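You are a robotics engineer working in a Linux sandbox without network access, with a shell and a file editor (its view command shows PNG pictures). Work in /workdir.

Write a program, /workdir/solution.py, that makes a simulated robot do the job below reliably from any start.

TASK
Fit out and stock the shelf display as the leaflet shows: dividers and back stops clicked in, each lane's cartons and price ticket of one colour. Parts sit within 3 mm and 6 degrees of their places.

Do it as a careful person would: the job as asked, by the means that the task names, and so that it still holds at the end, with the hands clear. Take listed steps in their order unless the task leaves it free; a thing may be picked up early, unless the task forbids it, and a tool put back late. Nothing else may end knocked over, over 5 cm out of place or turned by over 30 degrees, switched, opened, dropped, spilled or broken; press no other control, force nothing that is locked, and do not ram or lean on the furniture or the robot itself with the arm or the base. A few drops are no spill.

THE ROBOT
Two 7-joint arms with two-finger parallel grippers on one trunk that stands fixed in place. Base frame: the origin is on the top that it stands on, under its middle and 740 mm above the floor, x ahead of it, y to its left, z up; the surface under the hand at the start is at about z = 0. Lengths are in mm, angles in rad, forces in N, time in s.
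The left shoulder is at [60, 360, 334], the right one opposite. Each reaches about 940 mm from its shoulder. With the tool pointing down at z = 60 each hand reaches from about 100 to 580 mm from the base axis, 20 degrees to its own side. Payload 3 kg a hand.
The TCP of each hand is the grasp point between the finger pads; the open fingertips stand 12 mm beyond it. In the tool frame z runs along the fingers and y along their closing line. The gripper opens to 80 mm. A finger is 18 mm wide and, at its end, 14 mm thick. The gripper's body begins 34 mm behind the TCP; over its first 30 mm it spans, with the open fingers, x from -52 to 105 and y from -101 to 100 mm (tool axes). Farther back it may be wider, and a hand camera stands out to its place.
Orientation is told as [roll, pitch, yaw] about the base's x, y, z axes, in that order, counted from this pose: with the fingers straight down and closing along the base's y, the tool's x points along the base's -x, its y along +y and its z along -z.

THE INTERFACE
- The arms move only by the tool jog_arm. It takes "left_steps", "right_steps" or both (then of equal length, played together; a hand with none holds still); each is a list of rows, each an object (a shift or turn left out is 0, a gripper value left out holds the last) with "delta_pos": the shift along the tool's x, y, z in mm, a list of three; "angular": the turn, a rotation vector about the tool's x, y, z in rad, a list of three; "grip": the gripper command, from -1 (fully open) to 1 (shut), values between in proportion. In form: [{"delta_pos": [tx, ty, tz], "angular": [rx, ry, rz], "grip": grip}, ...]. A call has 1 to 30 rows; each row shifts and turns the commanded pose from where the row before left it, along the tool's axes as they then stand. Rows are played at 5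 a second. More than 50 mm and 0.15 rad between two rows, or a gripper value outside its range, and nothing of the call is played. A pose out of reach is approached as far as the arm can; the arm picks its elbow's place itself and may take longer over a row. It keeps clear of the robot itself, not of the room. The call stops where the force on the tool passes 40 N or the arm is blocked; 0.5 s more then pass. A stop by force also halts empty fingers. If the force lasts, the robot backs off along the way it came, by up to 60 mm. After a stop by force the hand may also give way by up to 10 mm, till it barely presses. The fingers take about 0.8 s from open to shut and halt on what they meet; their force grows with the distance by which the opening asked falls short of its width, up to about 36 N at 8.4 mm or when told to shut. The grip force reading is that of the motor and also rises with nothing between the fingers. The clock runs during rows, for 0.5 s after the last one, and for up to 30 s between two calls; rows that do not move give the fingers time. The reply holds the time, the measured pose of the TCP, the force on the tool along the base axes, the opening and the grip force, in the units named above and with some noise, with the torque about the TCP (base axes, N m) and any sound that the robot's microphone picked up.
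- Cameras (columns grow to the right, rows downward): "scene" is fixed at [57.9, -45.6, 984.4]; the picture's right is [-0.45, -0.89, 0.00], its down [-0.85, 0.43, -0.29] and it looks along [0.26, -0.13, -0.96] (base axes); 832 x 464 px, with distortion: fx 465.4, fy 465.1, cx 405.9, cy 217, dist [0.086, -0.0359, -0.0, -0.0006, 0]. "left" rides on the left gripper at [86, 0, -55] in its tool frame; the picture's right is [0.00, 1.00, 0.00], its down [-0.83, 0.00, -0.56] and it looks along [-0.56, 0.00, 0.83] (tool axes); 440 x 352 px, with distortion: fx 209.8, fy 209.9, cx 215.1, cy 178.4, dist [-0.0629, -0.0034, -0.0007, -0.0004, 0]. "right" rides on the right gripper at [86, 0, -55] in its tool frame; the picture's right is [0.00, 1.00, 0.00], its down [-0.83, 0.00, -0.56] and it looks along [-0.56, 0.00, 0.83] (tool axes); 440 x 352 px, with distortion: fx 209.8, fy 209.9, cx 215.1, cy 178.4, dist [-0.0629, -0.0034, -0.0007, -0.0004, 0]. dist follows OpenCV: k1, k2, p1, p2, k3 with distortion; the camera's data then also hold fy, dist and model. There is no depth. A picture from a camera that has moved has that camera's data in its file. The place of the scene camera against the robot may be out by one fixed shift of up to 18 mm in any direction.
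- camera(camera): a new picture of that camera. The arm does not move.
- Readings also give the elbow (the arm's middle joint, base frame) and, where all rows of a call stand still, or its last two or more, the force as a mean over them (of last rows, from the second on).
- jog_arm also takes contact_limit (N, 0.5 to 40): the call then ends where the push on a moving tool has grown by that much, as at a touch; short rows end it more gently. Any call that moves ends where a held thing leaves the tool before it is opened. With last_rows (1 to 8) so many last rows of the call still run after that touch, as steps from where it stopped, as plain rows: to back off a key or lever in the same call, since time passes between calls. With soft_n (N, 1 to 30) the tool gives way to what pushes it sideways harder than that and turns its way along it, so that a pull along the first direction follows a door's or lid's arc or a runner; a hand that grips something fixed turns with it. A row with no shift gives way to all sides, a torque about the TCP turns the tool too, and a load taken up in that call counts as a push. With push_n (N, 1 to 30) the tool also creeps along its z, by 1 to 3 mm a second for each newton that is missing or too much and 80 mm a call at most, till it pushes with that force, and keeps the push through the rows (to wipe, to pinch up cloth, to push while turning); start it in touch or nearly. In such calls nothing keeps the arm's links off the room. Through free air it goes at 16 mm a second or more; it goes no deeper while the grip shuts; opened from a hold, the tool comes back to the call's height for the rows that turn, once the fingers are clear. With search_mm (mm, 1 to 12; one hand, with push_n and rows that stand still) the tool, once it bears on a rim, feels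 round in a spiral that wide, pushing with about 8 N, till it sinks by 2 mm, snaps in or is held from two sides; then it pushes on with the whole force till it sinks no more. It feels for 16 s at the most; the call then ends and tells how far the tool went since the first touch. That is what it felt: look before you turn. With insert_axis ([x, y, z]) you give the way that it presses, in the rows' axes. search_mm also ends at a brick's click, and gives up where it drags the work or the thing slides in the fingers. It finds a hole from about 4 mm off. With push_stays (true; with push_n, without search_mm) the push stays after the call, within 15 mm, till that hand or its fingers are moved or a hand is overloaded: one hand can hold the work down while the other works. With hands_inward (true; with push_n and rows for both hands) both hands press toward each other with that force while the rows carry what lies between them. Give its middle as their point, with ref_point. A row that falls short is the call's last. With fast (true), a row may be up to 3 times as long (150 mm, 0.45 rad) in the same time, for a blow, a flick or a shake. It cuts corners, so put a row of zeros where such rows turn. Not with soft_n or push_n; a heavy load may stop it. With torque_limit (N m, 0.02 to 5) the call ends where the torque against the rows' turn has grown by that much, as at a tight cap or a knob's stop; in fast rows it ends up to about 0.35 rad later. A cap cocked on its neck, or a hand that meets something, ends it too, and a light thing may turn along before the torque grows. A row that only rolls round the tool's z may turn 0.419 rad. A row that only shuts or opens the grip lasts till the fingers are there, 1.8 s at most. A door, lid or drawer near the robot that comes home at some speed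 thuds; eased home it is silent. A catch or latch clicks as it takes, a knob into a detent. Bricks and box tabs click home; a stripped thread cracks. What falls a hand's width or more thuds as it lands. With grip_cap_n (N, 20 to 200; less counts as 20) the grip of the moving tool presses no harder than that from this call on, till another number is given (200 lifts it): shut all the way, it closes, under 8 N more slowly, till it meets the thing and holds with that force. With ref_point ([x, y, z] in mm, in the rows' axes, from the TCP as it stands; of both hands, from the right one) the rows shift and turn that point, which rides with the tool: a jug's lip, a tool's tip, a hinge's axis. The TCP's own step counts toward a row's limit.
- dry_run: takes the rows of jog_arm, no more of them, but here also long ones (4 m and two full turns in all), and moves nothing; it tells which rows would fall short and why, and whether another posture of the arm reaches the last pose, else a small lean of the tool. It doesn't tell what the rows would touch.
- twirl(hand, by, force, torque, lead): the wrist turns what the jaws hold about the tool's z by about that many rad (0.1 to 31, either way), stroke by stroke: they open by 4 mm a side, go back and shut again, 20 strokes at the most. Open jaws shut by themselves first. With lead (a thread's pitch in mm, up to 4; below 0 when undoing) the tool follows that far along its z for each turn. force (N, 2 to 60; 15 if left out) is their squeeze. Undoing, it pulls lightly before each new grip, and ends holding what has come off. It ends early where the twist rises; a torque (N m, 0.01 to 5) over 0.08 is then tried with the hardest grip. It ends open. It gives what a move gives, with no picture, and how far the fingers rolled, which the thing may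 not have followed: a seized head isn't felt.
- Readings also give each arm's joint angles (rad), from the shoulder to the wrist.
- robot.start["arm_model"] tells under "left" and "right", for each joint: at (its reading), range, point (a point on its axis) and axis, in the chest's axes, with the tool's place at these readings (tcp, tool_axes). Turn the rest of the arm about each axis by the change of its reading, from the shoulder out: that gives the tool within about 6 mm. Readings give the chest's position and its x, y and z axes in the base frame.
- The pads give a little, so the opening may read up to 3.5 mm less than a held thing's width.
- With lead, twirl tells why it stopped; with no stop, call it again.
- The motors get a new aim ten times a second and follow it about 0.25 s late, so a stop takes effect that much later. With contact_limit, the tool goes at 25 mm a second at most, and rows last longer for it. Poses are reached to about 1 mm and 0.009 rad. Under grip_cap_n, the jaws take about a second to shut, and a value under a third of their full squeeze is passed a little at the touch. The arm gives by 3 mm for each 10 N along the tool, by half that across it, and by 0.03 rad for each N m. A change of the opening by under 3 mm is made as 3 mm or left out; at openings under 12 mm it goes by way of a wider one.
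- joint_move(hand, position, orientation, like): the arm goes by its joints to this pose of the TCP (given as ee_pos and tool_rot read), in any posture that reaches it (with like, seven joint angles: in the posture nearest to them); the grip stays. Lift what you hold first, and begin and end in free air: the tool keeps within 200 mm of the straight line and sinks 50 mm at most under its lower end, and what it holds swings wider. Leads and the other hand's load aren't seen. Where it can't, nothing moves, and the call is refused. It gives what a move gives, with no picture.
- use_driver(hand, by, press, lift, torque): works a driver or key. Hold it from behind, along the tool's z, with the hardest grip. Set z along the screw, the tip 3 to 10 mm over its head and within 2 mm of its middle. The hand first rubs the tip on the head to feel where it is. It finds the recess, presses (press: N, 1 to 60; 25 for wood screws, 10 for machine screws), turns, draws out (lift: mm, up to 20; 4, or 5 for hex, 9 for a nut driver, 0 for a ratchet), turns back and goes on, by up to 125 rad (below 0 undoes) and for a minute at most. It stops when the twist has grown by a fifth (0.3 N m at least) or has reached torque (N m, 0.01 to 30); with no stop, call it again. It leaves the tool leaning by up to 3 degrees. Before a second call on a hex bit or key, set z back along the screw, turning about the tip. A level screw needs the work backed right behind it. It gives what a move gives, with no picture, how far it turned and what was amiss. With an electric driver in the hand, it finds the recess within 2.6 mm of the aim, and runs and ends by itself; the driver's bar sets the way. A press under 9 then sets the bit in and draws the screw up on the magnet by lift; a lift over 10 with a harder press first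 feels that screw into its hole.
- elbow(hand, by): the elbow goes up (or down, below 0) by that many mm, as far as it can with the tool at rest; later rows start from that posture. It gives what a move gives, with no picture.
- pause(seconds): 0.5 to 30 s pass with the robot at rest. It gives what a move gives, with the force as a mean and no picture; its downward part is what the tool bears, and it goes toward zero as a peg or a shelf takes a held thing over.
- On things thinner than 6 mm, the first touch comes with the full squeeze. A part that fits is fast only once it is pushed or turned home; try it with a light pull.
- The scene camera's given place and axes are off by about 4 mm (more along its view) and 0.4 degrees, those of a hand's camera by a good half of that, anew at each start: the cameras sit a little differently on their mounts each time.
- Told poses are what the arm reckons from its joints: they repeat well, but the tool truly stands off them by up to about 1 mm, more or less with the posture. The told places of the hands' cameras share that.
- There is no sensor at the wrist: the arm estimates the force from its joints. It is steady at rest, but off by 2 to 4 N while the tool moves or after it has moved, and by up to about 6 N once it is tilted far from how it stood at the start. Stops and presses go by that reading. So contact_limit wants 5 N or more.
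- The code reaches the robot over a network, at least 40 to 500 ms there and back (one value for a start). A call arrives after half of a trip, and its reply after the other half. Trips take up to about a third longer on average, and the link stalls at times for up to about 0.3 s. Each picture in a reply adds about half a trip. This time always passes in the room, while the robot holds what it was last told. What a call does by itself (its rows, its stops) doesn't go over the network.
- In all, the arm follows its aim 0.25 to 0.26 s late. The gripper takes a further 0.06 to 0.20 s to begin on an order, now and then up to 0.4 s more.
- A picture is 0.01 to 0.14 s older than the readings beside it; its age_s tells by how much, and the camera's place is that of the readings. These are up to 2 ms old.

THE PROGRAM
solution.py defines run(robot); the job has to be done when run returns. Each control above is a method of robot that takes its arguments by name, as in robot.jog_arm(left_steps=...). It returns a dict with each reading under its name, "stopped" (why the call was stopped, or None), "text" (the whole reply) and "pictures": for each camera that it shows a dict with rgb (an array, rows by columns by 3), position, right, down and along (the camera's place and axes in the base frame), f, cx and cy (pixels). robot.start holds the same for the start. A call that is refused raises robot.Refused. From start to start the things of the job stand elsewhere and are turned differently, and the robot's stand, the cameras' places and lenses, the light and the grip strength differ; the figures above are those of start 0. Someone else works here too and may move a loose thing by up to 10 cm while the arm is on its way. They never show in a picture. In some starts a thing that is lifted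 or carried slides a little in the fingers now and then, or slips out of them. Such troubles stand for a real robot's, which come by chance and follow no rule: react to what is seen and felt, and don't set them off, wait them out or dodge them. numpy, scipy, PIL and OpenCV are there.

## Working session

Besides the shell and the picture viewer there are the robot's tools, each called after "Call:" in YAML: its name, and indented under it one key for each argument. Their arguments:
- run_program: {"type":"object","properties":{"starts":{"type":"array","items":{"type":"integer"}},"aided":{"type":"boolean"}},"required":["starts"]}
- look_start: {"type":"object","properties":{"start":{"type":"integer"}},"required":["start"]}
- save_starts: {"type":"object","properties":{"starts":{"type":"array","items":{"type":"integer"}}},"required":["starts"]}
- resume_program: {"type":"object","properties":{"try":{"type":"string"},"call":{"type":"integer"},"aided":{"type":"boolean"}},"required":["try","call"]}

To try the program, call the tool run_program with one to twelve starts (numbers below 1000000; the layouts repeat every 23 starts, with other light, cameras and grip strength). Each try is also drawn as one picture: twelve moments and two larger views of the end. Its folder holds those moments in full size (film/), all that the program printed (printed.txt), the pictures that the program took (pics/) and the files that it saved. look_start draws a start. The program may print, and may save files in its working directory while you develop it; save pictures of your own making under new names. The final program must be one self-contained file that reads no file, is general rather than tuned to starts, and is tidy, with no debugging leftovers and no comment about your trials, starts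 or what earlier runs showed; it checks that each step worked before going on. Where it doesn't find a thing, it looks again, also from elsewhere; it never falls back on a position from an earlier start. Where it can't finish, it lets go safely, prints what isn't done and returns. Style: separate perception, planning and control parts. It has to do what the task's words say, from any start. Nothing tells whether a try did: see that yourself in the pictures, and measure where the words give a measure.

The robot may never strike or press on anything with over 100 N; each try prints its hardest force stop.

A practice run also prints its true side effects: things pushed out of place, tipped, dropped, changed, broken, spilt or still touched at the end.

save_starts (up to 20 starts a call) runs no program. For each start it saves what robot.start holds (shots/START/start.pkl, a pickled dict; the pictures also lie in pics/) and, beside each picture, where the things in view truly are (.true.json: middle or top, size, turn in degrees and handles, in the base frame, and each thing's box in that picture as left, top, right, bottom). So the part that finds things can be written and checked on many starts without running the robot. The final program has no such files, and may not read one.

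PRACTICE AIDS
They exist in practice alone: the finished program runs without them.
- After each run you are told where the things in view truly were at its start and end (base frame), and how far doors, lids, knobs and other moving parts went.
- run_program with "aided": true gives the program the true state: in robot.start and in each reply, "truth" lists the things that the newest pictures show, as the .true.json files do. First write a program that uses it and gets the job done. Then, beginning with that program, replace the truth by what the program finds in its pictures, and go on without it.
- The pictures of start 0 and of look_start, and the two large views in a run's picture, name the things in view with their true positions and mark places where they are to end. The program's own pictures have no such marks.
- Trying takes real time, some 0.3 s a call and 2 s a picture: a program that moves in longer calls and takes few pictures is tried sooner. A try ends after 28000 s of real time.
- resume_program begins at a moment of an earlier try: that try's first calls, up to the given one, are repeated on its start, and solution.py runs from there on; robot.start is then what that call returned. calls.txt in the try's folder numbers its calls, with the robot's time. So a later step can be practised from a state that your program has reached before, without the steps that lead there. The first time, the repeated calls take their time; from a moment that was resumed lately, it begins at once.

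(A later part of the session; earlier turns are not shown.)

```bash
cd /workdir; cat src/a_geometry.py src/c_edges.py
```

```text
import contextlib
import copy
import functools
import heapq
import itertools
from collections import Counter
from dataclasses import dataclass, field, replace

import cv2
import numpy as np
from scipy.spatial.transform import Rotation

# =============================================================================
# GEOMETRY  (mm, rad; a pose is a 4 x 4 matrix)
# =============================================================================

X, Y, Z = np.eye(3)
TOOL_DOWN = np.diag([-1.0, 1.0, -1.0])


def _plane_turn(angle, i, j):
    angle = np.asarray(angle, float)
    turn = np.zeros(angle.shape + (3, 3))
    turn[..., i, i] = turn[..., j, j] = np.cos(angle)
    turn[..., j, i] = np.sin(angle)
    turn[..., i, j] = -np.sin(angle)
    turn[..., 3 - i - j, 3 - i - j] = 1.0
    return turn


def rot_x(angle):
    return _plane_turn(angle, 1, 2)


def rot_y(angle):
    return _plane_turn(angle, 2, 0)


def rot_z(angle):
    return _plane_turn(angle, 0, 1)


def rot_of(vector):
    return cv2.Rodrigues(np.asarray(vector, float))[0]


def rotvec_of(turn):
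    sine = axial(turn)
    angle = np.arctan2(np.linalg.norm(sine), (np.trace(turn) - 1) / 2)
    return unit(sine) * angle if angle < 3 else Rotation.from_matrix(turn).as_rotvec()


def axial(turn):
    """A turn's axis times the sine of its angle."""
    return (turn[..., (2, 0, 1), (1, 2, 0)] - turn[..., (1, 2, 0), (2, 0, 1)]) / 2


def pose(place=(0, 0, 0), turn=None):
    out = np.eye(4)
    out[:3, 3] = place
    if turn is not None:
        out[:3, :3] = turn
    return out


def flat_pose(x, y, yaw, z=0.0):
    return pose((x, y, z), rot_z(yaw))


def inverse(a):
    return pose(-a[:3, :3].T @ a[:3, 3], a[:3, :3].T)


def shifted(a, shift):
    return pose(a[:3, 3] + shift, a[:3, :3])


def apply(a, points):
    return np.asarray(points, float) @ a[:3, :3].T + a[:3, 3]


def yaw_of(a):
    return np.arctan2(a[1, 0], a[0, 0])


def is_upright(a):
    return a[2, 2] > 0.9


def wrap(angle):
    return (angle + np.pi) % (2 * np.pi) - np.pi


def unit(vector):
    vector = np.asarray(vector, float)
    return vector / np.maximum(np.linalg.norm(vector, axis=-1, keepdims=True), 1e-12)


def apart(a, b):
    """Distance and angle between two poses."""
    return np.linalg.norm(a[:3, 3] - b[:3, 3]), np.linalg.norm(rotvec_of(a[:3, :3].T @ b[:3, :3]))


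def between(a, b, share):
    turn = a[:3, :3] @ rot_of(share * rotvec_of(a[:3, :3].T @ b[:3, :3]))
    return pose(a[:3, 3] + share * (b[:3, 3] - a[:3, 3]), turn)


def spaced(poses, step):
    """The poses along a chain of straight lines, at most `step` mm and 0.1 rad apart."""
    chain = [poses[0]]
    for goal in poses[1:]:
        distance, angle = apart(chain[-1], goal)
        count = max(1, int(np.ceil(max(distance / step, angle / 0.1))))
        chain += [between(chain[-1], goal, (k + 1) / count) for k in range(count)]
    return chain


def grid_of(*values):
    """All combinations of the values, one to a row."""
    return np.stack(np.meshgrid(*values, indexing="ij"), -1).reshape(-1, len(values))


CORNER_SIGNS = np.array(list(itertools.product((-1.0, 1.0), repeat=3)))


class Boxes:
    """A set of oriented boxes."""

    def __init__(self, middle=(), half=(), axes=None):
        self.middle = np.array(middle, float).reshape(-1, 3)
        self.half = np.array(half, float).reshape(-1, 3)
        self.axes = np.tile(np.eye(3), (len(self.middle), 1, 1)) if axes is None else np.array(axes, float)

    @staticmethod
    def spanning(*spans):
        """Boxes along the axes, each given as (x0, x1, y0, y1, z0, z1)."""
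        spans = np.array(spans, float).reshape(-1, 3, 2)
        return Boxes(spans.mean(2), np.abs(spans[:, :, 1] - spans[:, :, 0]) / 2)

    @staticmethod
    def joined(sets):
        sets = [Boxes()] + list(sets)
        return Boxes(*(np.concatenate([getattr(s, key) for s in sets]) for key in ("middle", "half", "axes")))

    def __len__(self):
        return len(self.middle)

    def __add__(self, other):
        return Boxes.joined([self, other])

    def __getitem__(self, which):
        return Boxes(self.middle[which], self.half[which], self.axes[which].reshape(-1, 3, 3))

    def at(self, where):
        return Boxes(apply(where, self.middle), self.half, where[:3, :3] @ self.axes)

    def grown(self, by):
        return Boxes(self.middle, self.half + by, self.axes)

    def corners(self):
        return (self.middle[:, None] + np.einsum("kij,kcj->kci", self.axes, self.half[:, None] * CORNER_SIGNS))

    def skin(self, step):
        """Points spread over the boxes' faces, and for each its outward normal times the area that it stands for."""
        points, areas = [], []
        for middle, half, axes in zip(self.middle, self.half, self.axes):
            counts = np.ceil(2 * half / step)
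            ticks = [((np.arange(n) + 0.5) * 2 / n - 1) * h for n, h in zip(counts, half)]
            for k, side in itertools.product(range(3), (-1, 1)):
                face = grid_of(*ticks[:k], [side * half[k]], *ticks[k + 1:])
                points.append(middle + face @ axes.T)
                areas.append(np.tile(side * axes[:, k] * 4 * half.prod() / half[k] / len(face), (len(face), 1)))
        return np.vstack(points), np.vstack(areas)

    def distance(self, points):
        """Signed distance of each point from each box: shape (..., boxes)."""
        points = np.asarray(points, np.float32)
        flat, offsets = points.reshape(-1, 3), np.einsum("ki,kij->jk", self.middle, self.axes).astype(np.float32)
        x, y, z = (np.abs(flat @ self.axes[:, :, k].T.astype(np.float32) - offsets[k]) - self.half[:, k].astype(np.float32)
                   for k in range(3))
        outside = np.sqrt(np.maximum(x, 0) ** 2 + np.maximum(y, 0) ** 2 + np.maximum(z, 0) ** 2)
        return (outside + np.minimum(np.maximum(np.maximum(x, y), z), 0)).reshape(points.shape[:-1] + (len(self),))

    def gap(self, other):
        """Least gap between two sets along their separating axes; below 0 where they overlap."""
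        if not len(self) or not len(other):
            return np.inf
        reach = other.distance(self.middle) - np.linalg.norm(self.half, axis=1)[:, None]
        i, j = np.nonzero(reach < 30.0)
        if not len(i):
            return reach.min()
        a, b = self.axes[i].transpose(0, 2, 1), other.axes[j].transpose(0, 2, 1)
        axes = np.concatenate([a, b, np.cross(a[:, :, None], b[:, None]).reshape(-1, 9, 3)], 1)
        length = np.linalg.norm(axes, axis=-1)
        axes = axes / np.maximum(length, 1e-6)[..., None]
        gaps = np.abs(axes @ (self.middle[i] - other.middle[j])[..., None])[..., 0]
        gaps -= (np.abs(axes @ self.axes[i]) * self.half[i][:, None]).sum(-1)
        gaps -= (np.abs(axes @ other.axes[j]) * other.half[j][:, None]).sum(-1)
        return min(np.where(length > 1e-3, gaps, -np.inf).max(1).min(), 30.0)

    def blocks(self, eye, points, slack=0.5):
        """Which of the points are hidden from the eye by a box."""
        if not len(self) or not len(points):
            return np.zeros(len(points), bool)
        start = np.einsum("ki,kij->kj", eye - self.middle, self.axes)
        ray = np.einsum("ni,kij->nkj", points - eye, self.axes)
        ray = np.where(np.abs(ray) < 1e-9, 1e-9, ray)
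        half = np.maximum(self.half - slack, 0.05)
        t0, t1 = (-half - start) / ray, (half - start) / ray
        enter, leave = np.minimum(t0, t1).max(-1), np.maximum(t0, t1).min(-1)
        return ((enter < leave) & (enter < 1) & (leave > 0)).any(1)


# =============================================================================
# PERCEPTION: pictures, and fitting edge models to them
# =============================================================================

# Cues say how the inside of an edge differs from its outside, as weights on log R, G, B; the fourth number says
# how much an edge counts that differs in some other way.
CUE = {"dark": (-0.33, -0.34, -0.33, 0), "light": (0.33, 0.34, 0.33, 0), "grey": (-1.0, 0.0, 1.0, 0),
       "white": (-0.3, 0.3, 0.9, 0), "shaded": (-0.3, 0.3, 0.9, 0.8), "purple": (0.5, -1.5, 1.0, 0),
       "blue": (-1.0, 0.0, 1.0, 0), "green": (-1.0, 1.4, -0.4, 0), "orange": (1.5, -1.0, -0.5, 0),
       "yellow": (0.2, 0.8, -1.0, 0)}
PROFILE_STEP = 0.5
PALM_SLOPE = 0.71  # in a hand's picture the palm begins this many focal lengths below the centre


class Edges:
    """Points on a model's edges, with the normals of the two faces that meet there.

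    An edge is looked for where it is the model's outline; a crease also where it borders a face that looks up."""

    FIELDS = ("point", "along", "first", "second", "cue", "crease")

    def __init__(self, point, along, first, second, cue, crease):
        self.point, self.along, self.first, self.second = point, along, first, second
        self.cue, self.crease = cue, crease

    @staticmethod
    def line(a, b, first, second, cue, step=2.5, crease=False, inset=1.0):
        a, b = np.array(a, float), np.array(b, float)
        length = np.linalg.norm(b - a)
        count = max(1, int(round(length / step)))
        share = (inset + (np.arange(count) + 0.5) / count * (length - 2 * inset)) / length
        same = [np.tile(np.asarray(v, float), (count, 1)) for v in (unit(b - a), unit(first), unit(second), CUE[cue])]
        return Edges(a + share[:, None] * (b - a), *same, np.full(count, crease))

    @staticmethod
    def prism(profile, half_width, cue, step=2.5):
        """A counter-clockwise (y, z) profile drawn out along x."""
        profile = np.array(profile, float)
        sides = np.roll(profile, -1, 0) - profile
        normals = unit(np.stack([0 * sides[:, 0], sides[:, 1], -sides[:, 0]], 1))
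        lines = []
        for k, (corner, side, normal) in enumerate(zip(profile, sides, normals)):
            found = [([x, *corner], [x, *(corner + side)], normal, x * X) for x in (-half_width, half_width)]
            if normals[k - 1] @ normal < 0.9 and np.cross(normals[k - 1], normal)[0] > 0:
                found.append(([-half_width, *corner], [half_width, *corner], normal, normals[k - 1]))
            lines += [Edges.line(*entry, cue, step, crease=True) for entry in found]
        return Edges.joined(lines)

    @staticmethod
    def joined(sets):
        sets = list(sets)
        return Edges(*(np.concatenate([getattr(s, key) for s in sets]) for key in Edges.FIELDS))

    def __len__(self):
        return len(self.point)

    def __add__(self, other):
        return Edges.joined([self, other])

    def __getitem__(self, which):
        return Edges(*(getattr(self, key)[which] for key in Edges.FIELDS))

    def at(self, where):
        turn = where[:3, :3].T
        return Edges(apply(where, self.point), self.along @ turn, self.first @ turn, self.second @ turn,
                     self.cue, self.crease)


def ramp(value, low, high):
    return np.clip((value - low) / (high - low), 0, 1)


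# How well a pixel fits each colour: u = log(R/G), v = log(B/G), light is measured against the bench's.
WOOD = np.array([0.19, -0.30])
COLOURS = {
    "wood": lambda u, v, light: ramp(np.hypot(u - WOOD[0], v - WOOD[1]), 0.2, 0.12),
    "blue": lambda u, v, light: ramp(v + 0.3 * u, 0.08, 0.22) * ramp(u + 0.25 * v, 0.14, 0.04),
    "purple": lambda u, v, light: ramp(v + u, 0.25, 0.45) * ramp(u, -0.02, 0.08) * ramp(v, 0.05, 0.2),
    "green": lambda u, v, light: ramp(u, 0.1, -0.12) * ramp(v, -0.1, -0.22) * ramp(v + u, -0.85, -0.7) ** (u > -0.2),
    "yellow": lambda u, v, light: ramp(v, -0.65, -0.95) * ramp(u, -0.2, -0.05) * ramp(u, 0.36, 0.26),
    "orange": lambda u, v, light: ramp(u, 0.28, 0.39) * ramp(v, -0.28, -0.4),
    "grey": lambda u, v, light: ramp(np.hypot(u + 0.06, v - 0.06), 0.3, 0.2),
    "white": lambda u, v, light: ramp(np.hypot(u, v), 0.22, 0.12) * ramp(light, 0.6, 0.95),
}


class View:
    """A hand camera's picture, with the camera's pose and how the robot stood."""

    def __init__(self, picture, hand=None, opening=FULL_OPENING, joints=None):
        self.rgb = np.ascontiguousarray(picture["rgb"])
        self.smooth = cv2.GaussianBlur(self.rgb.astype(np.float32), (0, 0), 0.6)
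        left, _, right = np.linalg.svd(np.array([picture["right"], picture["down"], picture["along"]], float).T)
        self.camera = pose(picture["position"], left @ right)
        self.focal = np.array([picture["f"], picture.get("fy", picture["f"])], float)
        self.centre = np.array([picture["cx"], picture["cy"]], float)
        self.lens = np.array(picture.get("dist", np.zeros(5)), float)
        self.hand, self.opening, self.joints, self.tool = hand, opening, joints, None
        self.depth = np.full(self.rgb.shape[:2], np.inf, np.float32)
        self._tints, self._shares, self._votes = None, {}, {}

    @property
    def eye(self):
        return self.camera[:3, 3]

    def pixels(self, points):
        """Where points appear; those behind the camera or far outside its field land outside the picture."""
        local = (np.asarray(points, float) - self.eye) @ self.camera[:3, :3]
        flat = local[..., :2] / np.maximum(local[..., 2:], 1.0)
        x, y = flat[..., 0], flat[..., 1]
        r2 = np.minimum(x * x + y * y, 2.2)
        k1, k2, p1, p2, k3 = self.lens
        tangential = np.stack([2 * p1 * x * y + p2 * (r2 + 2 * x * x), p1 * (r2 + 2 * y * y) + 2 * p2 * x * y], -1)
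        radial = 1 + k1 * r2 + k2 * r2 ** 2 + k3 * r2 ** 3
        return (flat * radial[..., None] + tangential * (r2 < 2.2)[..., None]) * self.focal + self.centre

    def at_height(self, pixels, z):
        """The points at height z that the pixels show."""
        pixels = np.asarray(pixels, float)
        flat = cv2.undistortPointsIter(((pixels - self.centre) / self.focal).reshape(-1, 1, 2), np.eye(3), self.lens,
                                       None, None, (cv2.TERM_CRITERIA_COUNT, 20, 0)).reshape(pixels.shape)
        rays = np.concatenate([flat, np.ones(flat.shape[:-1] + (1,))], -1) @ self.camera[:3, :3].T
        return self.eye + rays * (z - self.eye[2]) / np.minimum(rays[..., 2:], -1e-3)

    def paint(self, image, outline, value=1.0, origin=(0, 0)):
        """Fills the convex hull of some points in an image whose first pixel is the picture's `origin`."""
        corners = np.clip(self.pixels(outline) - origin, -3000, 3000)
        hull = cv2.convexHull(np.round(corners * 8).astype(np.int32))
        cv2.fillConvexPoly(image, hull, float(value), cv2.LINE_8, 3)

    def mount_at(self, mount):
        """Sets the camera on its tool, and notes how far it sees before the robot is in its way."""
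        self.camera = self.tool @ mount
        shapes = list(finger_boxes(self.opening).grown(0.7).at(self.tool).corners())
        circle = rot_z(np.arange(12) * np.pi / 6)[:, :, 0]
        for hand in HANDS:
            beyond = SPHERE_LINK < (HAND_LINK - 1 if hand == self.hand else HAND_LINK + 1)
            for middle, radius in zip(sphere_places(hand, self.joints[hand])[beyond], SPHERES[beyond, 3]):
                across = np.linalg.svd((middle - self.eye)[None])[2][[1, 2, 0]]
                shapes.append(middle + 1.1 * radius * circle @ across)
        self.depth[:] = np.inf
        for distance, shape in sorted(((np.linalg.norm(s.mean(0) - self.eye), s) for s in shapes), key=lambda e: -e[0]):
            if ((shape - self.eye) @ self.camera[:3, 2]).min() > 5:
                self.paint(self.depth, shape, distance)
        self.depth[int(self.centre[1] + PALM_SLOPE * self.focal[1]):] = 0

    def without(self, boxes):
        """The same view with these boxes blanked out."""
        blanked = copy.copy(self)
        blanked.depth = self.depth.copy()
        for outline in boxes.corners():
            if ((outline - self.eye) @ self.camera[:3, 2]).min() > 5:
                self.paint(blanked.depth, outline, 0.0)
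        return blanked

    def shows(self, points, others=None, border=3):
        """Which points lie in the picture, hidden neither by the robot nor by the other boxes."""
        pixels = self.pixels(points)
        seen = ((pixels > border) & (pixels < np.array(self.rgb.shape[1::-1]) - 1 - border)).all(-1)
        seen &= (points - self.eye) @ self.camera[:3, 2] > 15
        column, row = np.round(pixels[seen]).astype(int).T
        seen[seen] = np.linalg.norm(points[seen] - self.eye, axis=-1) < self.depth[row, column]
        if others is not None:
            seen[seen] = ~others.blocks(self.eye, points[seen])
        return seen

    def share(self, colour):
        """For each pixel how well it fits a colour, once the picture is balanced on the bench's wood."""
        if self._tints is None:
            log = np.log(self.smooth + 6)
            tint, light = log[..., ::2] - log[..., 1:2], self.smooth[..., 1]
            some, wood = tint[::3, ::3], WOOD
            for _ in range(3):
                near = np.linalg.norm(some - wood, axis=-1) < 0.15
                wood = (some[near].sum(0) + 300 * WOOD) / (near.sum() + 300)
            tint = tint + (WOOD - wood).astype(np.float32)
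            self._tints = tint[..., 0], tint[..., 1], light / np.median(np.append(light[::3, ::3][near], 90))
        if colour not in self._shares:
            self._shares[colour] = COLOURS[colour](*self._tints).astype(np.float32)
        return self._shares[colour]

    def votes(self, colour):
        """For each pixel: 1 for the colour and for print within it, -1 for the bench, little for the rest."""
        if colour not in self._votes:
            share, wood = cv2.morphologyEx(self.share(colour), cv2.MORPH_CLOSE, np.ones((5, 5))), self.share("wood")
            outlines, _ = cv2.findContours((share > 0.5).astype(np.uint8), cv2.RETR_EXTERNAL, cv2.CHAIN_APPROX_SIMPLE)
            share = np.maximum(share, cv2.drawContours(np.zeros_like(share), outlines, -1, 1.0, -1) * (1 - wood))
            self._votes[colour] = share - (1 - share) * (0.25 + 0.75 * wood)
        return self._votes[colour] * np.isinf(self.depth)

    def share_at(self, colour, points):
        return sampled(self.share(colour), self.pixels(points))


def sampled(image, pixels, how=cv2.INTER_LINEAR):
    grid = np.asarray(pixels, np.float32).reshape(-1, pixels.shape[-2], 2)
    found = cv2.remap(image, grid[..., 0], grid[..., 1], how, borderMode=cv2.BORDER_REPLICATE)
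    return found.reshape(pixels.shape[:-1] + image.shape[2:])


class Traces:
    """How strongly a picture shows an edge across each visible point of a model, at each offset in pixels."""

    def __init__(self, view, edges, others=None, reach=6.0):
        to_eye = unit(view.eye - edges.point)
        facing = np.stack([(edges.first * to_eye).sum(1), (edges.second * to_eye).sum(1)], 1)
        outline = (facing.max(1) > 0.03) & (facing.min(1) < 0)
        upward = np.stack([edges.first[:, 2], edges.second[:, 2]], 1)
        crease = edges.crease & (facing.min(1) >= 0) & (upward.max(1) > 0.45)
        self.index = np.nonzero(outline | crease)[0]
        self.index = self.index[view.shows(edges.point[self.index], others)]
        edges, crease = edges[self.index], crease[self.index]
        first_shown = np.where(crease, upward[self.index].argmax(1), facing[self.index].argmax(1))[:, None] == 0
        self.view, self.point = view, edges.point
        self.offsets = np.arange(-reach, reach + 1e-6, PROFILE_STEP)
        self.pixel = view.pixels(edges.point)
        along = unit(view.pixels(edges.point + 0.3 * edges.along) - self.pixel)
        self.across = along[:, ::-1] * [1, -1]
        if not len(edges):
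            self.strength = self.slope = np.zeros((0, len(self.offsets)))
            return
        shown = np.where(first_shown, edges.first, edges.second)
        other = np.where(first_shown, edges.second, edges.first)
        inward = unit(shown * (shown * other).sum(1, keepdims=True) - other)
        side = ((view.pixels(edges.point + 0.3 * inward) - self.pixel) * self.across).sum(1)
        self.across *= np.where(side > 0, -1.0, 1.0)[:, None]

        wide = np.arange(-reach - 1.5, reach + 1.5 + 1e-6, PROFILE_STEP)
        line = self.pixel[:, None] + wide[None, :, None] * self.across[:, None]
        profile = sum(sampled(view.smooth, line + k * along[:, None], cv2.INTER_CUBIC) for k in (-1.2, 0, 1.2)) / 3
        self.slope = np.linalg.norm(profile[:, 4:-2] - profile[:, 2:-4], axis=-1)
        contrast = self.slope / (np.linalg.norm(profile[:, 3:-3], axis=-1) + 40)
        log = np.log(np.maximum(profile, 0) + 12)
        agrees = ((log[:, :-6] - log[:, 6:]) * edges.cue[:, None, :3]).sum(-1)
        same_hue = crease & (np.abs(edges.cue[:, :3].sum(1)) < 0.1)
        gate = np.clip(agrees / 0.14, np.maximum(0.5 * same_hue, edges.cue[:, 3])[:, None], 1)
        self.strength = gate * contrast ** 2 / (contrast ** 2 + 0.05 ** 2)

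    def __len__(self):
        return len(self.index)

    def nearest(self, spread):
        """Offset and strength of the best edge near each point."""
        slope, rows = self.slope, np.arange(len(self))
        peak = np.zeros(slope.shape, bool)
        peak[:, 1:-1] = (slope[:, 1:-1] >= slope[:, :-2]) & (slope[:, 1:-1] > slope[:, 2:])
        merit = peak * self.strength * np.sqrt(slope) * np.exp(-0.5 * (self.offsets / spread) ** 2)
        k = np.clip(merit.argmax(1), 1, slope.shape[1] - 2)
        low, middle, high = slope[rows, k - 1], slope[rows, k], slope[rows, k + 1]
        nudge = np.clip(0.5 * (low - high) / np.minimum(low - 2 * middle + high, -1e-6), -0.5, 0.5)
        return self.offsets[k] + nudge * PROFILE_STEP, self.strength[rows, k] * peak[rows, k]

    def merit(self, offsets):
        """The summed strength for each row of offsets."""
        blurred = cv2.GaussianBlur(self.strength, (7, 1), 1.5) if len(self) else self.strength
        column = np.clip(np.round((offsets - self.offsets[0]) / PROFILE_STEP).astype(int) + 1, 0, len(self.offsets) + 1)
        return np.pad(blurred, ((0, 0), (1, 1)))[np.arange(len(self)), column].sum(-1)

    def matched(self, tolerance=1.0):
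        offset, strength = self.nearest(tolerance)
        return strength * np.exp(-0.5 * (offset / tolerance) ** 2)

    def sensitivity(self, pivot):
        """Pixels across the edge for each mm of shift and each rad of turn about the pivot: shape (points, 6)."""
        shift = np.stack([((self.view.pixels(self.point + 0.1 * axis) - self.pixel) * self.across).sum(1) / 0.1
                          for axis in np.eye(3)], 1)
        return np.hstack([shift, np.cross(self.point - pivot, shift)])


def robust_weights(offset, strength, spread):
    return strength / (1 + (offset / (0.6 * spread)) ** 2) ** 2


def moved(where, change, pivot=None):
    """The pose after a shift and a turn (six numbers, base axes) about a pivot."""
    pivot = where[:3, 3] if pivot is None else pivot
    return pose(pivot + change[:3]) @ pose(turn=rot_of(change[3:])) @ pose(-pivot) @ where


FLAT_MOVES = np.eye(6)[[0, 1, 5]]
LEVEL_MOVES = np.eye(6)[[0, 1, 5, 2]]
ALL_MOVES = np.eye(6)[[0, 1, 5, 2, 3, 4]]


@dataclass
class Fit:
    """A fitted pose, the share of the model's edges that the pictures bear out, and how many were in view."""
    pose: np.ndarray
    match: float
    seen: int


def fit(edges, body, guess, views, doubt, moves=FLAT_MOVES, others=Boxes(), pivot=None):
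    """Moves a model till its edges lie on the pictures'; `doubt` is how far the guess may be off along each move."""
    doubt, amount = np.array(doubt, float), np.zeros(len(moves))
    pivot = apply(guess, edges.point.mean(0)) if pivot is None else pivot
    views = [view for view in views if view.shows(apply(guess, edges.point[::7])).any()]

    def traced(reach):
        where = moved(guess, amount @ moves, pivot)
        placed, blocking = edges.at(where), others + body.at(where)
        for view in views:
            traces = Traces(view, placed, blocking, reach(view))
            yield traces, traces.sensitivity(pivot + (amount @ moves)[:3]) @ moves.T

    if not views:
        return Fit(guess, 0.0, 0)
    found = list(traced(lambda view: np.ceil(3 + 1.5 * doubt[0] * view.focal[0] / np.linalg.norm(pivot - view.eye))))
    slopes = np.vstack([slope for _, slope in found] + [np.zeros(len(moves))])
    steps = np.clip(np.ceil(doubt * np.percentile(np.abs(slopes), 80, axis=0) / 1.5), 1, 9).astype(int)
    trials = grid_of(*[np.linspace(-1, 1, 2 * n + 1) if k < 3 else [0.0] for k, n in enumerate(steps)])
    merit = sum(traces.merit((trials * doubt) @ slope.T) for traces, slope in found)
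    amount = trials[(merit * (1 - 0.06 * (trials ** 2).sum(1))).argmax()] * doubt
    for spread in (2.5, 1.8, 1.2, 1.0):
        square, pull = np.diag(4 / doubt ** 2), -4 * amount / doubt ** 2
        for traces, slope in traced(lambda view: 5):
            offset, strength = traces.nearest(spread)
            weight = robust_weights(offset, strength, spread)
            square, pull = square + slope.T @ (slope * weight[:, None]), pull + slope.T @ (weight * offset)
        amount += np.linalg.solve(square, pull)
    matched = np.concatenate([traces.matched() for traces, _ in traced(lambda view: 3)])
    return Fit(moved(guess, amount @ moves, pivot), matched.sum() / max(len(matched), 10), len(matched))
```

```bash
cd /workdir; cat src/d_models.py src/e_finding.py
```

```text
# =============================================================================
# THE KIT: shapes of its parts, each upright on its origin with its front toward -y
# =============================================================================

PLATE = 7.0  # thickness of the base's plate
BOARD = 8.0  # thickness of the boards that the parts come on
CLIP_HEIGHT = 8.0
PITCH = 66.0
LANES = PITCH * np.array([-1, 0, 1])
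DIVIDER_PLACES = PITCH * np.array([-1.5, -0.5, 0.5, 1.5])
HEADER_ROW, STOP_ROW, CARTON_ROWS, FENCE_ROW, TICKET_ROW = 86.0, 34.0, (-2.5, -39.5), -64.0, -88.0
LANE_COLOURS = ("blue", "orange", "green")
HALF_TURN = pose(turn=rot_z(np.pi))
BLEED = 0.3  # how far a bright background eats into a block's outline


def base_model():
    """The base's edges and boxes: a plate with walled sockets, which narrow from their mouths to the parts' size."""
    lines, spans = [], [(-113, 113, -98, 98, 0, PLATE)]
    floor, mouth, outer = 0.45, 1.5, 3.5

    def wall(a, b, outward, height, corners=(0, 0), free=True):
        a, b, outward = np.array([*a, PLATE]), np.array([*b, PLATE]), np.array([*outward, 0.0])
        for facing, low, high in ((-outward, floor, mouth), (outward, outer, outer))[:1 + free]:
            for shift, cue in ((low * outward, "dark"), (high * outward + height * Z, "light")):
                lines.append(Edges.line(a + shift, b + shift, facing, -Z, cue))
        along = outer * unit(b - a)
        spans.append(np.column_stack([a - corners[0] * along + mouth * outward,
                                      b + corners[1] * along + outer * outward + height * Z]).ravel())

    def slot(x, y, kind, free_ends=True):
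        length, width = kind.size[:2] / 2
        for side in (-1, 1):
            wall((x - length, y + side * width), (x + length, y + side * width), (0, side), kind.rim)
            wall((x + side * length, y - width), (x + side * length, y + width), (side, 0), kind.rim, (1, 1), free_ends)

    def seat(x, closed, open_end, kind, free_sides=True):
        width, back = kind.size[0] / 2, np.sign(closed - open_end)
        wall((x - width, closed), (x + width, closed), (0, back), kind.rim)
        for side in (-1, 1):
            inner = x + side * width
            wall((inner, closed), (inner, open_end), (side, 0), kind.rim, (1, 0), free_sides or abs(inner) > 100)

    for x in DIVIDER_PLACES:
        seat(x, 70, 58, DIVIDER)
        seat(x, -70, -58, DIVIDER, False)
    for x in LANES:
        seat(x, STOP_ROW + 17, STOP_ROW - 17, STOP)
        slot(x, FENCE_ROW, FENCE, False)
        slot(x, TICKET_ROW, TICKET)
    slot(0, HEADER_ROW, HEADER)
    for side in (-1, 1):
        lines.append(Edges.line((-113, side * 98, PLATE - 0.5), (113, side * 98, PLATE - 0.5), Z, side * Y, "grey", 4))
        lines.append(Edges.line((side * 113, -98, PLATE - 0.5), (side * 113, 98, PLATE - 0.5), Z, side * X, "grey", 4))
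    return Edges.joined(lines), Boxes.spanning(*spans)


def pad_edges(opening):
    """The outline of the dark finger pads, in the tool's frame."""
    lines = []
    for side in (-1, 1):
        corners = [(x, 0.3 + side * (opening / 2 + y), z) for x, y, z in
                   ((-9.0, 2, -5.4), (-9.0, 8.36, -5.4), (8.6, 9.44, -4.5), (8.6, 9.27, 9.5), (8.6, 1.5, 9.5))]
        faces = ((-Z, -X), (-Z, side * Y), (X, side * Y), (X, Z))
        lines += [Edges.line(a, b, *pair, "dark", step=1.5) for a, b, pair in zip(corners, corners[1:], faces)]
    return Edges.joined(lines)


def leaflet_model():
    """The outline of the leaning A3 sheet and of its view from above, and the room that its stand takes."""
    lines = []
    for (left, right, low, high), cue in (((-210, 210, 0, 297), "grey"), (LEAFLET_PLAN, "dark")):
        corners = [(left, high, 0), (left, low, 0), (right, low, 0), (right, high, 0)]
        for a, b, side in zip(corners, corners[1:], (-X, -Y, X)):
            lines.append(Edges.line(a, b, Z, side, cue, crease=True, step=6))
    boxes = Boxes.spanning((-212, 212, 0, 300, -12, 2)).at(LEAFLET_SHEET)
    boxes += Boxes.spanning(*[(-212, 212, 10 + 0.577 * high, 215, 0, high) for high in (70, 140, 210)])
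    return Edges.joined(lines).at(LEAFLET_SHEET), boxes


class Kind:
    """A kind of part. `outline` gives its edges for a colour, and `sides` the turns that lay it on its other faces.

    `heading` gives the heights between which it bears more print than near its foot, and a size that no print passes."""

    def __init__(self, name, size, rim, colours, boxes=None, outline=None, sides=(), heading=None, clicks=False):
        self.name, self.size, self.rim, self.colours, self.clicks = name, np.array(size, float), rim, colours, clicks
        self.middle, self.heading = self.size[2] / 2 * Z, heading
        self.upside_down = pose(2 * self.middle, rot_y(np.pi))
        self.boxes = boxes or Boxes(self.middle, self.size / 2)
        self.edges = {colour: outline(colour) if outline else block_outline(size, colour) for colour in colours}
        self.skin = self.boxes.skin(4.0 if max(size) < 100 else 8.0)
        self.likenesses = [np.eye(4)] if boxes else [np.eye(4), HALF_TURN]
        self.rests = [np.eye(4)]
        for turn in sides:
            lying = pose(-turn @ self.middle, turn)
            self.rests.append(shifted(lying, -self.boxes.at(lying).corners()[..., 2].min() * Z))

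    def rest_of(self, where):
        """The rest that is most like a pose, but for a turn about the vertical and for the part's symmetries."""
        rests = [rest @ like for rest in self.rests for like in self.likenesses]
        return max(rests, key=lambda rest: rest[2, :3] @ where[2, :3])


def block_outline(size, colour):
    x, y, z = np.array(size) / (2, 2, 1) - BLEED * np.array([1, size[1] > 10, 1])
    low = BLEED * (size[1] < 10)
    return Edges.prism([(-y, low), (y, low), (y, z), (-y, z)], x, colour, 2.5 if x < 50 else 5)


def stop_outline(colour):
    return (Edges.prism([(-17, 0), (17, 0), (17, 6), (-13, 6), (-13, 58), (-17, 58)], 18, colour, 2.0)
            + Edges.prism([(-13, 6), (13, 6), (-13, 37.5)], 1.7, colour, 3.0))


def fence_outline(colour):
    """Only a fence's top is sure to look bright; its ends count for more, as they alone may show from above."""
    block = block_outline((44, 3, 38), colour)
    half, _, top = block.point.max(0)
    ends = [Edges.line((x, -1.5, top), (x, 1.5, top), Z, x * X, colour, 0.5, True, 0.6) for x in (-half, half)]
    block.cue[block.point[:, 2] < top - 0.1] = CUE["shaded"]
    return Edges.joined([block, *ends])


QUARTER = np.pi / 2
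DIVIDER = Kind("divider", (7, 140, 50), 10, ("white",),
               Boxes.spanning((-3.5, 3.5, 0, 70, 0, 50), (-3.5, 3.5, -70, 0, 0, 27))
               + Boxes.spanning((-3.5, 3.5, 0, 73.7, -22, 0)).at(pose((0, -70, 27), rot_x(np.arctan2(23, 70)))),
               lambda colour: Edges.prism([(-70, 0), (70, 0), (70, 50), (0, 50), (-70, 27)], 3.5, colour, 3),
               (rot_y(QUARTER), rot_y(-QUARTER)), clicks=True)
STOP = Kind("back stop", (36, 34, 58), 6, ("purple",),
            Boxes.spanning((-18, 18, -17, -13, 0, 58), (-18, 18, -13, 17, 0, 6), (-2, 2, -13, 4, 6, 17),
                           (-2, 2, -13, -6, 17, 29)),
            stop_outline, (rot_x(QUARTER), rot_y(QUARTER), rot_y(-QUARTER), rot_x(-np.pi + np.arctan2(52, 30))),
            clicks=True)
FENCE = Kind("fence", (44, 3, 38), 10, ("white",), outline=fence_outline, sides=(rot_x(QUARTER),))
CARTON = Kind("carton", (50, 34, 80), 0, LANE_COLOURS, sides=(rot_x(QUARTER), rot_y(QUARTER)), heading=(55, 73, 23))
TICKET = Kind("ticket", (48, 3, 30), 7, LANE_COLOURS, sides=(rot_x(QUARTER),), heading=(22.5, 26.5, 45))
HEADER = Kind("header", (200, 4, 125), 21, ("yellow",), sides=(rot_x(QUARTER),))


@dataclass(eq=False)
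class Board:
    """A flat thing that parts stand on; its plate is the first of its boxes.

    `stands` are the kinds and poses of the parts that come in its clips, and `handles` those of pairs of walls by which
    it can be gripped. It may be slid by `leeway` mm from where it stood."""
    name: str
    boxes: Boxes
    stands: list
    handles: list = ()
    leeway: float = 0.0

    def __post_init__(self):
        self.plate, self.height = self.boxes[:1], 2 * self.boxes.half[0, 2]


def holder_boxes(plate, clips):
    return Boxes.spanning((*plate, 0, BOARD), *[(*clip, BOARD, BOARD + CLIP_HEIGHT) for clip in clips])


def wall_pairs(name, size, spots, floor, yaw=0.0):
    kind = Kind(name, size, 0, ("dark",))
    return [(kind, flat_pose(x, y, yaw, floor)) for x, y in spots]


BASE_EDGES, BASE_BOXES = base_model()
BASE_BULK = Boxes.spanning((-113, 113, -98, 98, 0, PLATE + 10), (-105, 105, 80, 92, 0, PLATE + 21))
BASE = Board("base", BASE_BOXES, [],
             wall_pairs("header's slot", (18, 11, 21), [(x, HEADER_ROW) for x in LANES], PLATE)
             + wall_pairs("stop's seat", (18, 43, 6), [(x, STOP_ROW - 7) for x in LANES], PLATE, QUARTER)
             + wall_pairs("front slots", (18, 34, 7), [(x, (FENCE_ROW + TICKET_ROW) / 2) for x in LANES], PLATE), 85.0)
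RACK_COLUMNS, TRAY_COLUMNS = (-69, -23, 23, 69), (-75, 0, 75)
RACK = Board("rack", holder_boxes((-103, 103, -80, 166), [(x - 10, x + 10, 149, 161) for x in (-74, 74)]
                                  + [(x - 7, x + 7, y - 8, y + 8) for x in RACK_COLUMNS for y in (-52, 52)]),
             [(DIVIDER, pose((x, 0, BOARD))) for x in RACK_COLUMNS] + [(HEADER, pose((0, 155, BOARD)))])
TRAY_CLIPS = [(x, y) for y in (0, -48) for x in TRAY_COLUMNS]
TRAY = Board("tray", holder_boxes((-113, 113, -70, 93), [(x - 13, x + 13, y - 5, y + 5) for x, y in TRAY_CLIPS]),
             [(TICKET if y else FENCE, pose((x, y, BOARD))) for x, y in TRAY_CLIPS],
             wall_pairs("tray's clip", (26, 10, CLIP_HEIGHT), TRAY_CLIPS, BOARD), 42.0)
TRAY_STOPS = [pose((x, 66, BOARD)) for x in TRAY_COLUMNS]
LEAFLET_SHEET = pose(turn=rot_x(np.pi / 3))
LEAFLET_PLAN = (61.5, 140.5, 13, 81.5)
LEAFLET_EDGES, LEAFLET_BOXES = leaflet_model()


@dataclass(eq=False)
class Seat:
    """A part's place in the base's frame; `lane` counts from the left, for parts that go by colour."""
    kind: Kind
    pose: np.ndarray
    lane: int = None

    def colour(self, lanes):
        return self.kind.colours[0] if self.lane is None else lanes[self.lane]


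def lane_seats(kind, y):
    return [Seat(kind, pose((LANES[lane], y, PLATE)), lane if len(kind.colours) > 1 else None) for lane in (0, 2, 1)]


# The leaflet's steps. Within a step the middle lane comes last, so that the fingers have neighbours only there.
STEPS = [[Seat(DIVIDER, pose((x, 0, PLATE))) for x in DIVIDER_PLACES],
         lane_seats(STOP, STOP_ROW), lane_seats(FENCE, FENCE_ROW), *[lane_seats(CARTON, y) for y in CARTON_ROWS],
         lane_seats(TICKET, TICKET_ROW), [Seat(HEADER, pose((0, HEADER_ROW, PLATE)))]]
SEATS = [seat for step in STEPS for seat in step]


# =============================================================================
# PERCEPTION: finding the bench, the kit and the cameras' true places
# =============================================================================

MAP_STEP = 4.0
MAP_POINTS = np.stack(np.meshgrid(np.arange(-120, 900, MAP_STEP), np.arange(-1300, 640, MAP_STEP), [0.0],
                                  indexing="ij"), -1)[:, :, 0]


def from_above(views, colour, z=0.0):
    """For each view a map of the colour on a level plane; NaN where the view does not show it."""
    points = MAP_POINTS + z * Z
    return np.array([np.where(view.shows(points), view.share_at(colour, points), np.nan) for view in views])


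def bench_ends(views):
    """How far the bench's wood is seen to reach ahead and to the right."""
    wood = (np.nan_to_num(from_above(views, "wood")).max(0) > 0.6).astype(np.uint8)
    wood = cv2.morphologyEx(wood, cv2.MORPH_OPEN, np.ones((7, 7), np.uint8))
    _, labels, stats, _ = cv2.connectedComponentsWithStats(wood)
    wood = np.isin(labels, 1 + np.nonzero(stats[1:, cv2.CC_STAT_AREA] > 1500)[0])
    if not wood.any():
        return 0.0, 0.0
    return MAP_POINTS[wood.sum(1) > 25, 0, 0].max(initial=0.0), MAP_POINTS[0, wood.sum(0) > 25, 1].min(initial=0.0)


def rough_mount(view, told):
    """A hand camera's place on its tool, from where a picture shows the finger pads."""
    view.camera, view.depth[:] = view.tool @ told, np.inf
    traces = Traces(view, pad_edges(view.opening).at(view.tool), reach=20)
    trials = grid_of(np.arange(-6.5, 6.6, 0.5), np.arange(-6.5, 6.6, 0.5), np.arange(-9, 11.1, 1.0))
    slope = -traces.sensitivity(view.eye)[:, :3] @ view.camera[:3, :3]
    return told @ pose(trials[traces.merit(trials @ slope.T).argmax()])


def calibrate(views, mounts, marks, others=Boxes(), pads=4.0):
    """The cameras' mounts that make all views agree on the finger pads and on marks given as (edges, pose)."""
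    doubt = np.concatenate([[2.5, 2.5, 3.5, 0.005, 0.005, 0.005]] * 2 + [[3, 3, 0.03]] * len(marks))
    change = np.zeros(len(doubt))

    def mount(hand):
        own = change[6 * HANDS.index(hand):][:6]
        return mounts[hand] @ pose(own[:3], rot_of(own[3:]))

    for spread in (3, 2.5, 2, 1.5, 1.2, 1):
        square, pull = np.diag(1 / doubt ** 2), -change / doubt ** 2
        for view in views:
            view.camera, depth = view.tool @ mount(view.hand), view.depth
            view.depth = np.full_like(depth, np.inf)
            found = [(Traces(view, pad_edges(view.opening).at(view.tool), reach=5), None)]
            view.depth = depth
            for k, (edges, where) in enumerate(marks):
                placed = edges.at(moved(where, change[12 + 3 * k:][:3] @ FLAT_MOVES))
                found.append((Traces(view, placed, others, reach=5), k))
            for traces, k in found:
                slope, first = np.zeros((len(traces), len(doubt))), 6 * HANDS.index(view.hand)
                slope[:, first:first + 6] = -traces.sensitivity(view.eye) @ np.kron(np.eye(2), view.camera[:3, :3])
                offset, strength = traces.nearest(spread)
                weight = robust_weights(offset, strength, spread)
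                if k is None:
                    weight *= pads / sum(other.hand == view.hand for other in views)
                else:
                    slope[:, 12 + 3 * k:15 + 3 * k] = traces.sensitivity(marks[k][1][:3, 3]) @ FLAT_MOVES.T
                    weight *= 40 / (weight.sum() + 80)
                square, pull = square + slope.T @ (slope * weight[:, None]), pull + slope.T @ (weight * offset)
        change += np.linalg.solve(square, pull)
    return {hand: mount(hand) for hand in HANDS}


def best_places(views, inside, around, yaws, z, count=1):
    """The best poses of a flat grey shape; it and the wood round it are given as boxes."""
    maps = from_above(views, "grey", z)
    vote = (np.nansum(2 * maps - 1, 0) / np.maximum(np.isfinite(maps).sum(0), 1)).astype(np.float32)
    cells = np.arange(-60, 61) * MAP_STEP
    cells = grid_of(cells, cells, [0.0]).reshape(len(cells), len(cells), 3)
    scores = []
    for yaw in yaws:
        shape, whole = (boxes.at(flat_pose(0, 0, yaw)).distance(cells).min(-1) <= 0 for boxes in (inside, around))
        rim = whole & ~shape
        scores.append(cv2.filter2D(vote, -1, shape / shape.sum() - rim / rim.sum(), borderType=cv2.BORDER_CONSTANT))
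    scores, found = np.array(scores), []
    for _ in range(count):
        k, i, j = np.unravel_index(scores.argmax(), scores.shape)
        found.append(flat_pose(*MAP_POINTS[i, j, :2], yaws[k]))
        scores[:, max(i - 25, 0):i + 25, max(j - 25, 0):j + 25] = -9
    return found


def find_base(views):
    plate = BASE_BOXES[:1]
    rough = best_places(views, plate, plate.grown(14), np.arange(36) * np.pi / 36, PLATE, 2)
    views = sorted(views, key=lambda view: -view.shows(apply(rough[0], BASE_EDGES.point)).sum())[:5]
    fits = [fit(BASE_EDGES[::4], BASE_BOXES, guess @ turn, views, (8, 8, 0.06))
            for guess in rough for turn in (np.eye(4), HALF_TURN)]
    best = max(fits, key=lambda found: found.match)
    return best.pose if best.match > 0.25 else None


def find_leaflet(views):
    """The leaflet's pose, and the lanes' colours from left to right as its view from above shows them."""
    rough = best_places(views, Boxes.spanning((-210, 210, 0, 24, -1, 1)), Boxes.spanning((-240, 240, -20, 24, -1, 1)),
                        np.linspace(-0.4, 0.4, 21) - np.pi / 2, 0.0, 3)
    left, right, low, high = LEAFLET_PLAN
    lanes = np.array([grid_of(np.linspace(-5, 5, 4) + (left + right) / 2 + 0.35 * PITCH * lane,
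                              low + np.linspace(0.25, 0.55, 6) * (high - low), [0.0]) for lane in (-1, 0, 1)])
    for guess in rough:
        where = fit(LEAFLET_EDGES, Boxes(), guess, views, (14, 14, 0.04)).pose
        points = apply(where @ LEAFLET_SHEET, lanes)
        seen = np.array([view.shows(points) for view in views])
        shares = {colour: (np.array([view.share_at(colour, points) for view in views]) * seen).sum((0, 2))
                  / np.maximum(seen.sum((0, 2)), 1) for colour in LANE_COLOURS}
        for order in itertools.permutations(LANE_COLOURS):
            if min(shares[colour][lane] for lane, colour in enumerate(order)) > 0.25:
                return where, order
    return None, None


def silhouette(view, boxes):
    """The boxes' shape in the picture, with a margin, and the pixel at which it begins."""
    corners = boxes.corners()
    pixels = np.clip(view.pixels(corners).reshape(-1, 2), -150, 600)
    origin = np.floor(pixels.min(0)).astype(int) - 3
    shape = np.zeros(np.ceil(pixels.max(0) - origin + 4).astype(int)[::-1], np.float32)
    for outline in corners:
        view.paint(shape, outline, 1.0, origin)
    return shape, origin


def rough_poses(view, kind, colour, rests, floor_at):
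    """Rough poses at which the kind's silhouette fits the picture's patches of a colour."""
    vote, found, pad = view.votes(colour), [], 400
    _, _, stats, centres = cv2.connectedComponentsWithStats((vote > 0.2).astype(np.uint8))
    vote = np.pad(vote, pad)
    for (_, _, width, height, area), centre in zip(stats[1:], centres[1:]):
        trials, reach = [], min(int(max(width, height) / 2) + 2, 90)
        for rest in rests if area > 40 else ():
            middle = apply(rest, kind.middle)[2]
            floor = floor_at(view.at_height(centre, middle))
            if floor is None:
                continue
            x, y, _ = view.at_height(centre, floor + middle)
            for yaw in np.arange(0, 2 * np.pi / len(kind.likenesses), min(0.262, 8 / kind.size[:2].max())):
                shape, origin = silhouette(view, kind.boxes.at(flat_pose(x, y, yaw, floor) @ rest))
                if area < 0.3 * shape.sum():
                    continue
                rim = 0.7 * (cv2.dilate(shape, np.ones((7, 7), np.uint8)) - shape)
                (left, top), (right, bottom) = origin + pad - reach, origin + pad + reach + shape.shape[::-1]
                score = cv2.matchTemplate(vote[top:bottom, left:right], shape - rim, cv2.TM_CCORR)
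                _, best, _, shift = cv2.minMaxLoc(score / (shape.sum() + rim.sum()))
                spot = view.at_height(centre + shift - reach, floor + middle)
                trials.append((best, flat_pose(*spot[:2], yaw, floor) @ rest))
        found += distinct([trial for trial in trials if trial[0] > 0.4], kind, 12, 0.5)[:3]
    return found


def distinct(rated, kind, distance, angle):
    """The best of the rated poses, leaving out those near a better one."""
    kept = []
    for score, where in sorted(rated, key=lambda entry: -entry[0]):
        if all(np.any(np.array(misplacement(kind, where, other)) > (distance, angle)) for _, other in kept):
            kept.append((score, where))
    return kept


def misplacement(kind, a, b):
    """Distance between the middles of two poses of a part, and the least angle between them."""
    cosine = max((np.trace(a[:3, :3].T @ (b @ like)[:3, :3]) - 1) / 2 for like in kind.likenesses)
    return np.linalg.norm(apply(a, kind.middle) - apply(b, kind.middle)), np.arccos(np.clip(cosine, -1, 1))


def agreement(views, kind, colour, where, others):
    """How well the pictures' colours bear out a part at a pose: from -1 to 1."""
    points, areas = apply(where, kind.skin[0]), kind.skin[1] @ where[:3, :3].T
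    total = weight = 0.0
    for view in views:
        rays = view.eye - points
        sizes = (areas * rays).sum(1) / np.linalg.norm(rays, axis=1) ** 3
        seen = sizes > 0
        seen[seen] = view.shows(points[seen], others + kind.boxes.at(where))
        if seen.any():
            votes = sampled(view.votes(colour), view.pixels(points[seen]))
            total, weight = total + votes @ sizes[seen], weight + np.maximum(np.abs(votes), 0.4) @ sizes[seen]
    return total / max(weight, 1e-3)


def print_lead(views, kind, colour, where, others):
    """By how much the print on a part bears out its pose rather than the same pose upside down."""
    (width, depth, height), (low, high, patch) = kind.size, kind.heading
    levels = np.arange(1.5, height - 1)
    face = grid_of(np.arange(2.5 - width / 2, width / 2 - 2), [0.0], levels)
    total, weight = 0.0, 50.0
    for view, side in itertools.product(views, (-1, 1)):
        points = apply(where, face + side * depth / 2 * Y)
        ray = view.eye - points.mean(0)
        facing = side * where[:3, 1] @ unit(ray)
        if facing > 0.25:
            seen = view.shows(points, others).reshape(-1, len(levels))
            purity = np.log(sampled(view.smooth, view.pixels(points)) + 12) @ CUE[colour][:3]
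            ink = cv2.morphologyEx(purity.reshape(seen.shape), cv2.MORPH_BLACKHAT, np.ones((patch, patch)))
            sharpness = min(facing * view.focal[0] / np.linalg.norm(ray), 1.0) ** 2
            counted = sharpness * (seen & seen[:, ::-1] & (low <= levels) & (levels <= high))
            total, weight = total + (counted * (ink - ink[:, ::-1])).sum(), weight + counted.sum()
    return total / weight


def find_loose(views, kind, colour, rests, floor_at, others):
    """Scores and poses of the parts of one kind and colour that the pictures show, the surest first."""
    rough = [entry for view in views for entry in rough_poses(view, kind, colour, rests, floor_at)]
    rated = []
    for _, guess in distinct(rough, kind, 9, 0.3)[:24]:
        if agreement(views, kind, colour, guess, others) > 0.2:
            found = fit(kind.edges[colour], kind.boxes, guess, views, (8, 8, 8 / kind.size[:2].max()), others=others)
            rated.append((found.match * agreement(views, kind, colour, found.pose, others), found.pose))
    kept = []
    for score, where in sorted(rated, key=lambda entry: -entry[0]):
        if kind.boxes.at(where).gap(Boxes.joined(kind.boxes.at(other) for _, other in kept)) > -2:
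            kept.append((score, where))
    return kept


def holder_model(holder):
    """The edges and boxes of a holder that is still full."""
    edges = Edges.joined(kind.edges[kind.colours[0]].at(where) for kind, where in holder.stands if kind is not TICKET)
    return edges, Boxes.joined([holder.boxes] + [kind.boxes.at(where) for kind, where in holder.stands if kind is not FENCE])


def find_holder(model, guesses, views):
    fits = [fit(*model, guess, views, (6, 6, 0.06)) for guess in guesses]
    best = max(fits, key=lambda found: found.match, default=None)
    return best.pose if best and best.match > 0.3 else None


def ticket_colours(views, poses, others):
    """The colours of the tickets at these poses; there is one of each."""
    face = grid_of(np.linspace(-22, 22, 12), [-1.5, 1.5], np.linspace(12, 30, 7))
    shares = []
    for where in poses:
        points = apply(where, face)
        seen = [view.shows(points, others + TICKET.boxes.at(where)) for view in views]
        shares.append({colour: sum((view.share_at(colour, points) * some).sum() for view, some in zip(views, seen))
                       for colour in LANE_COLOURS})
    return max(itertools.permutations(LANE_COLOURS),
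               key=lambda order: sum(np.sqrt(share[colour]) for share, colour in zip(shares, order)))
```

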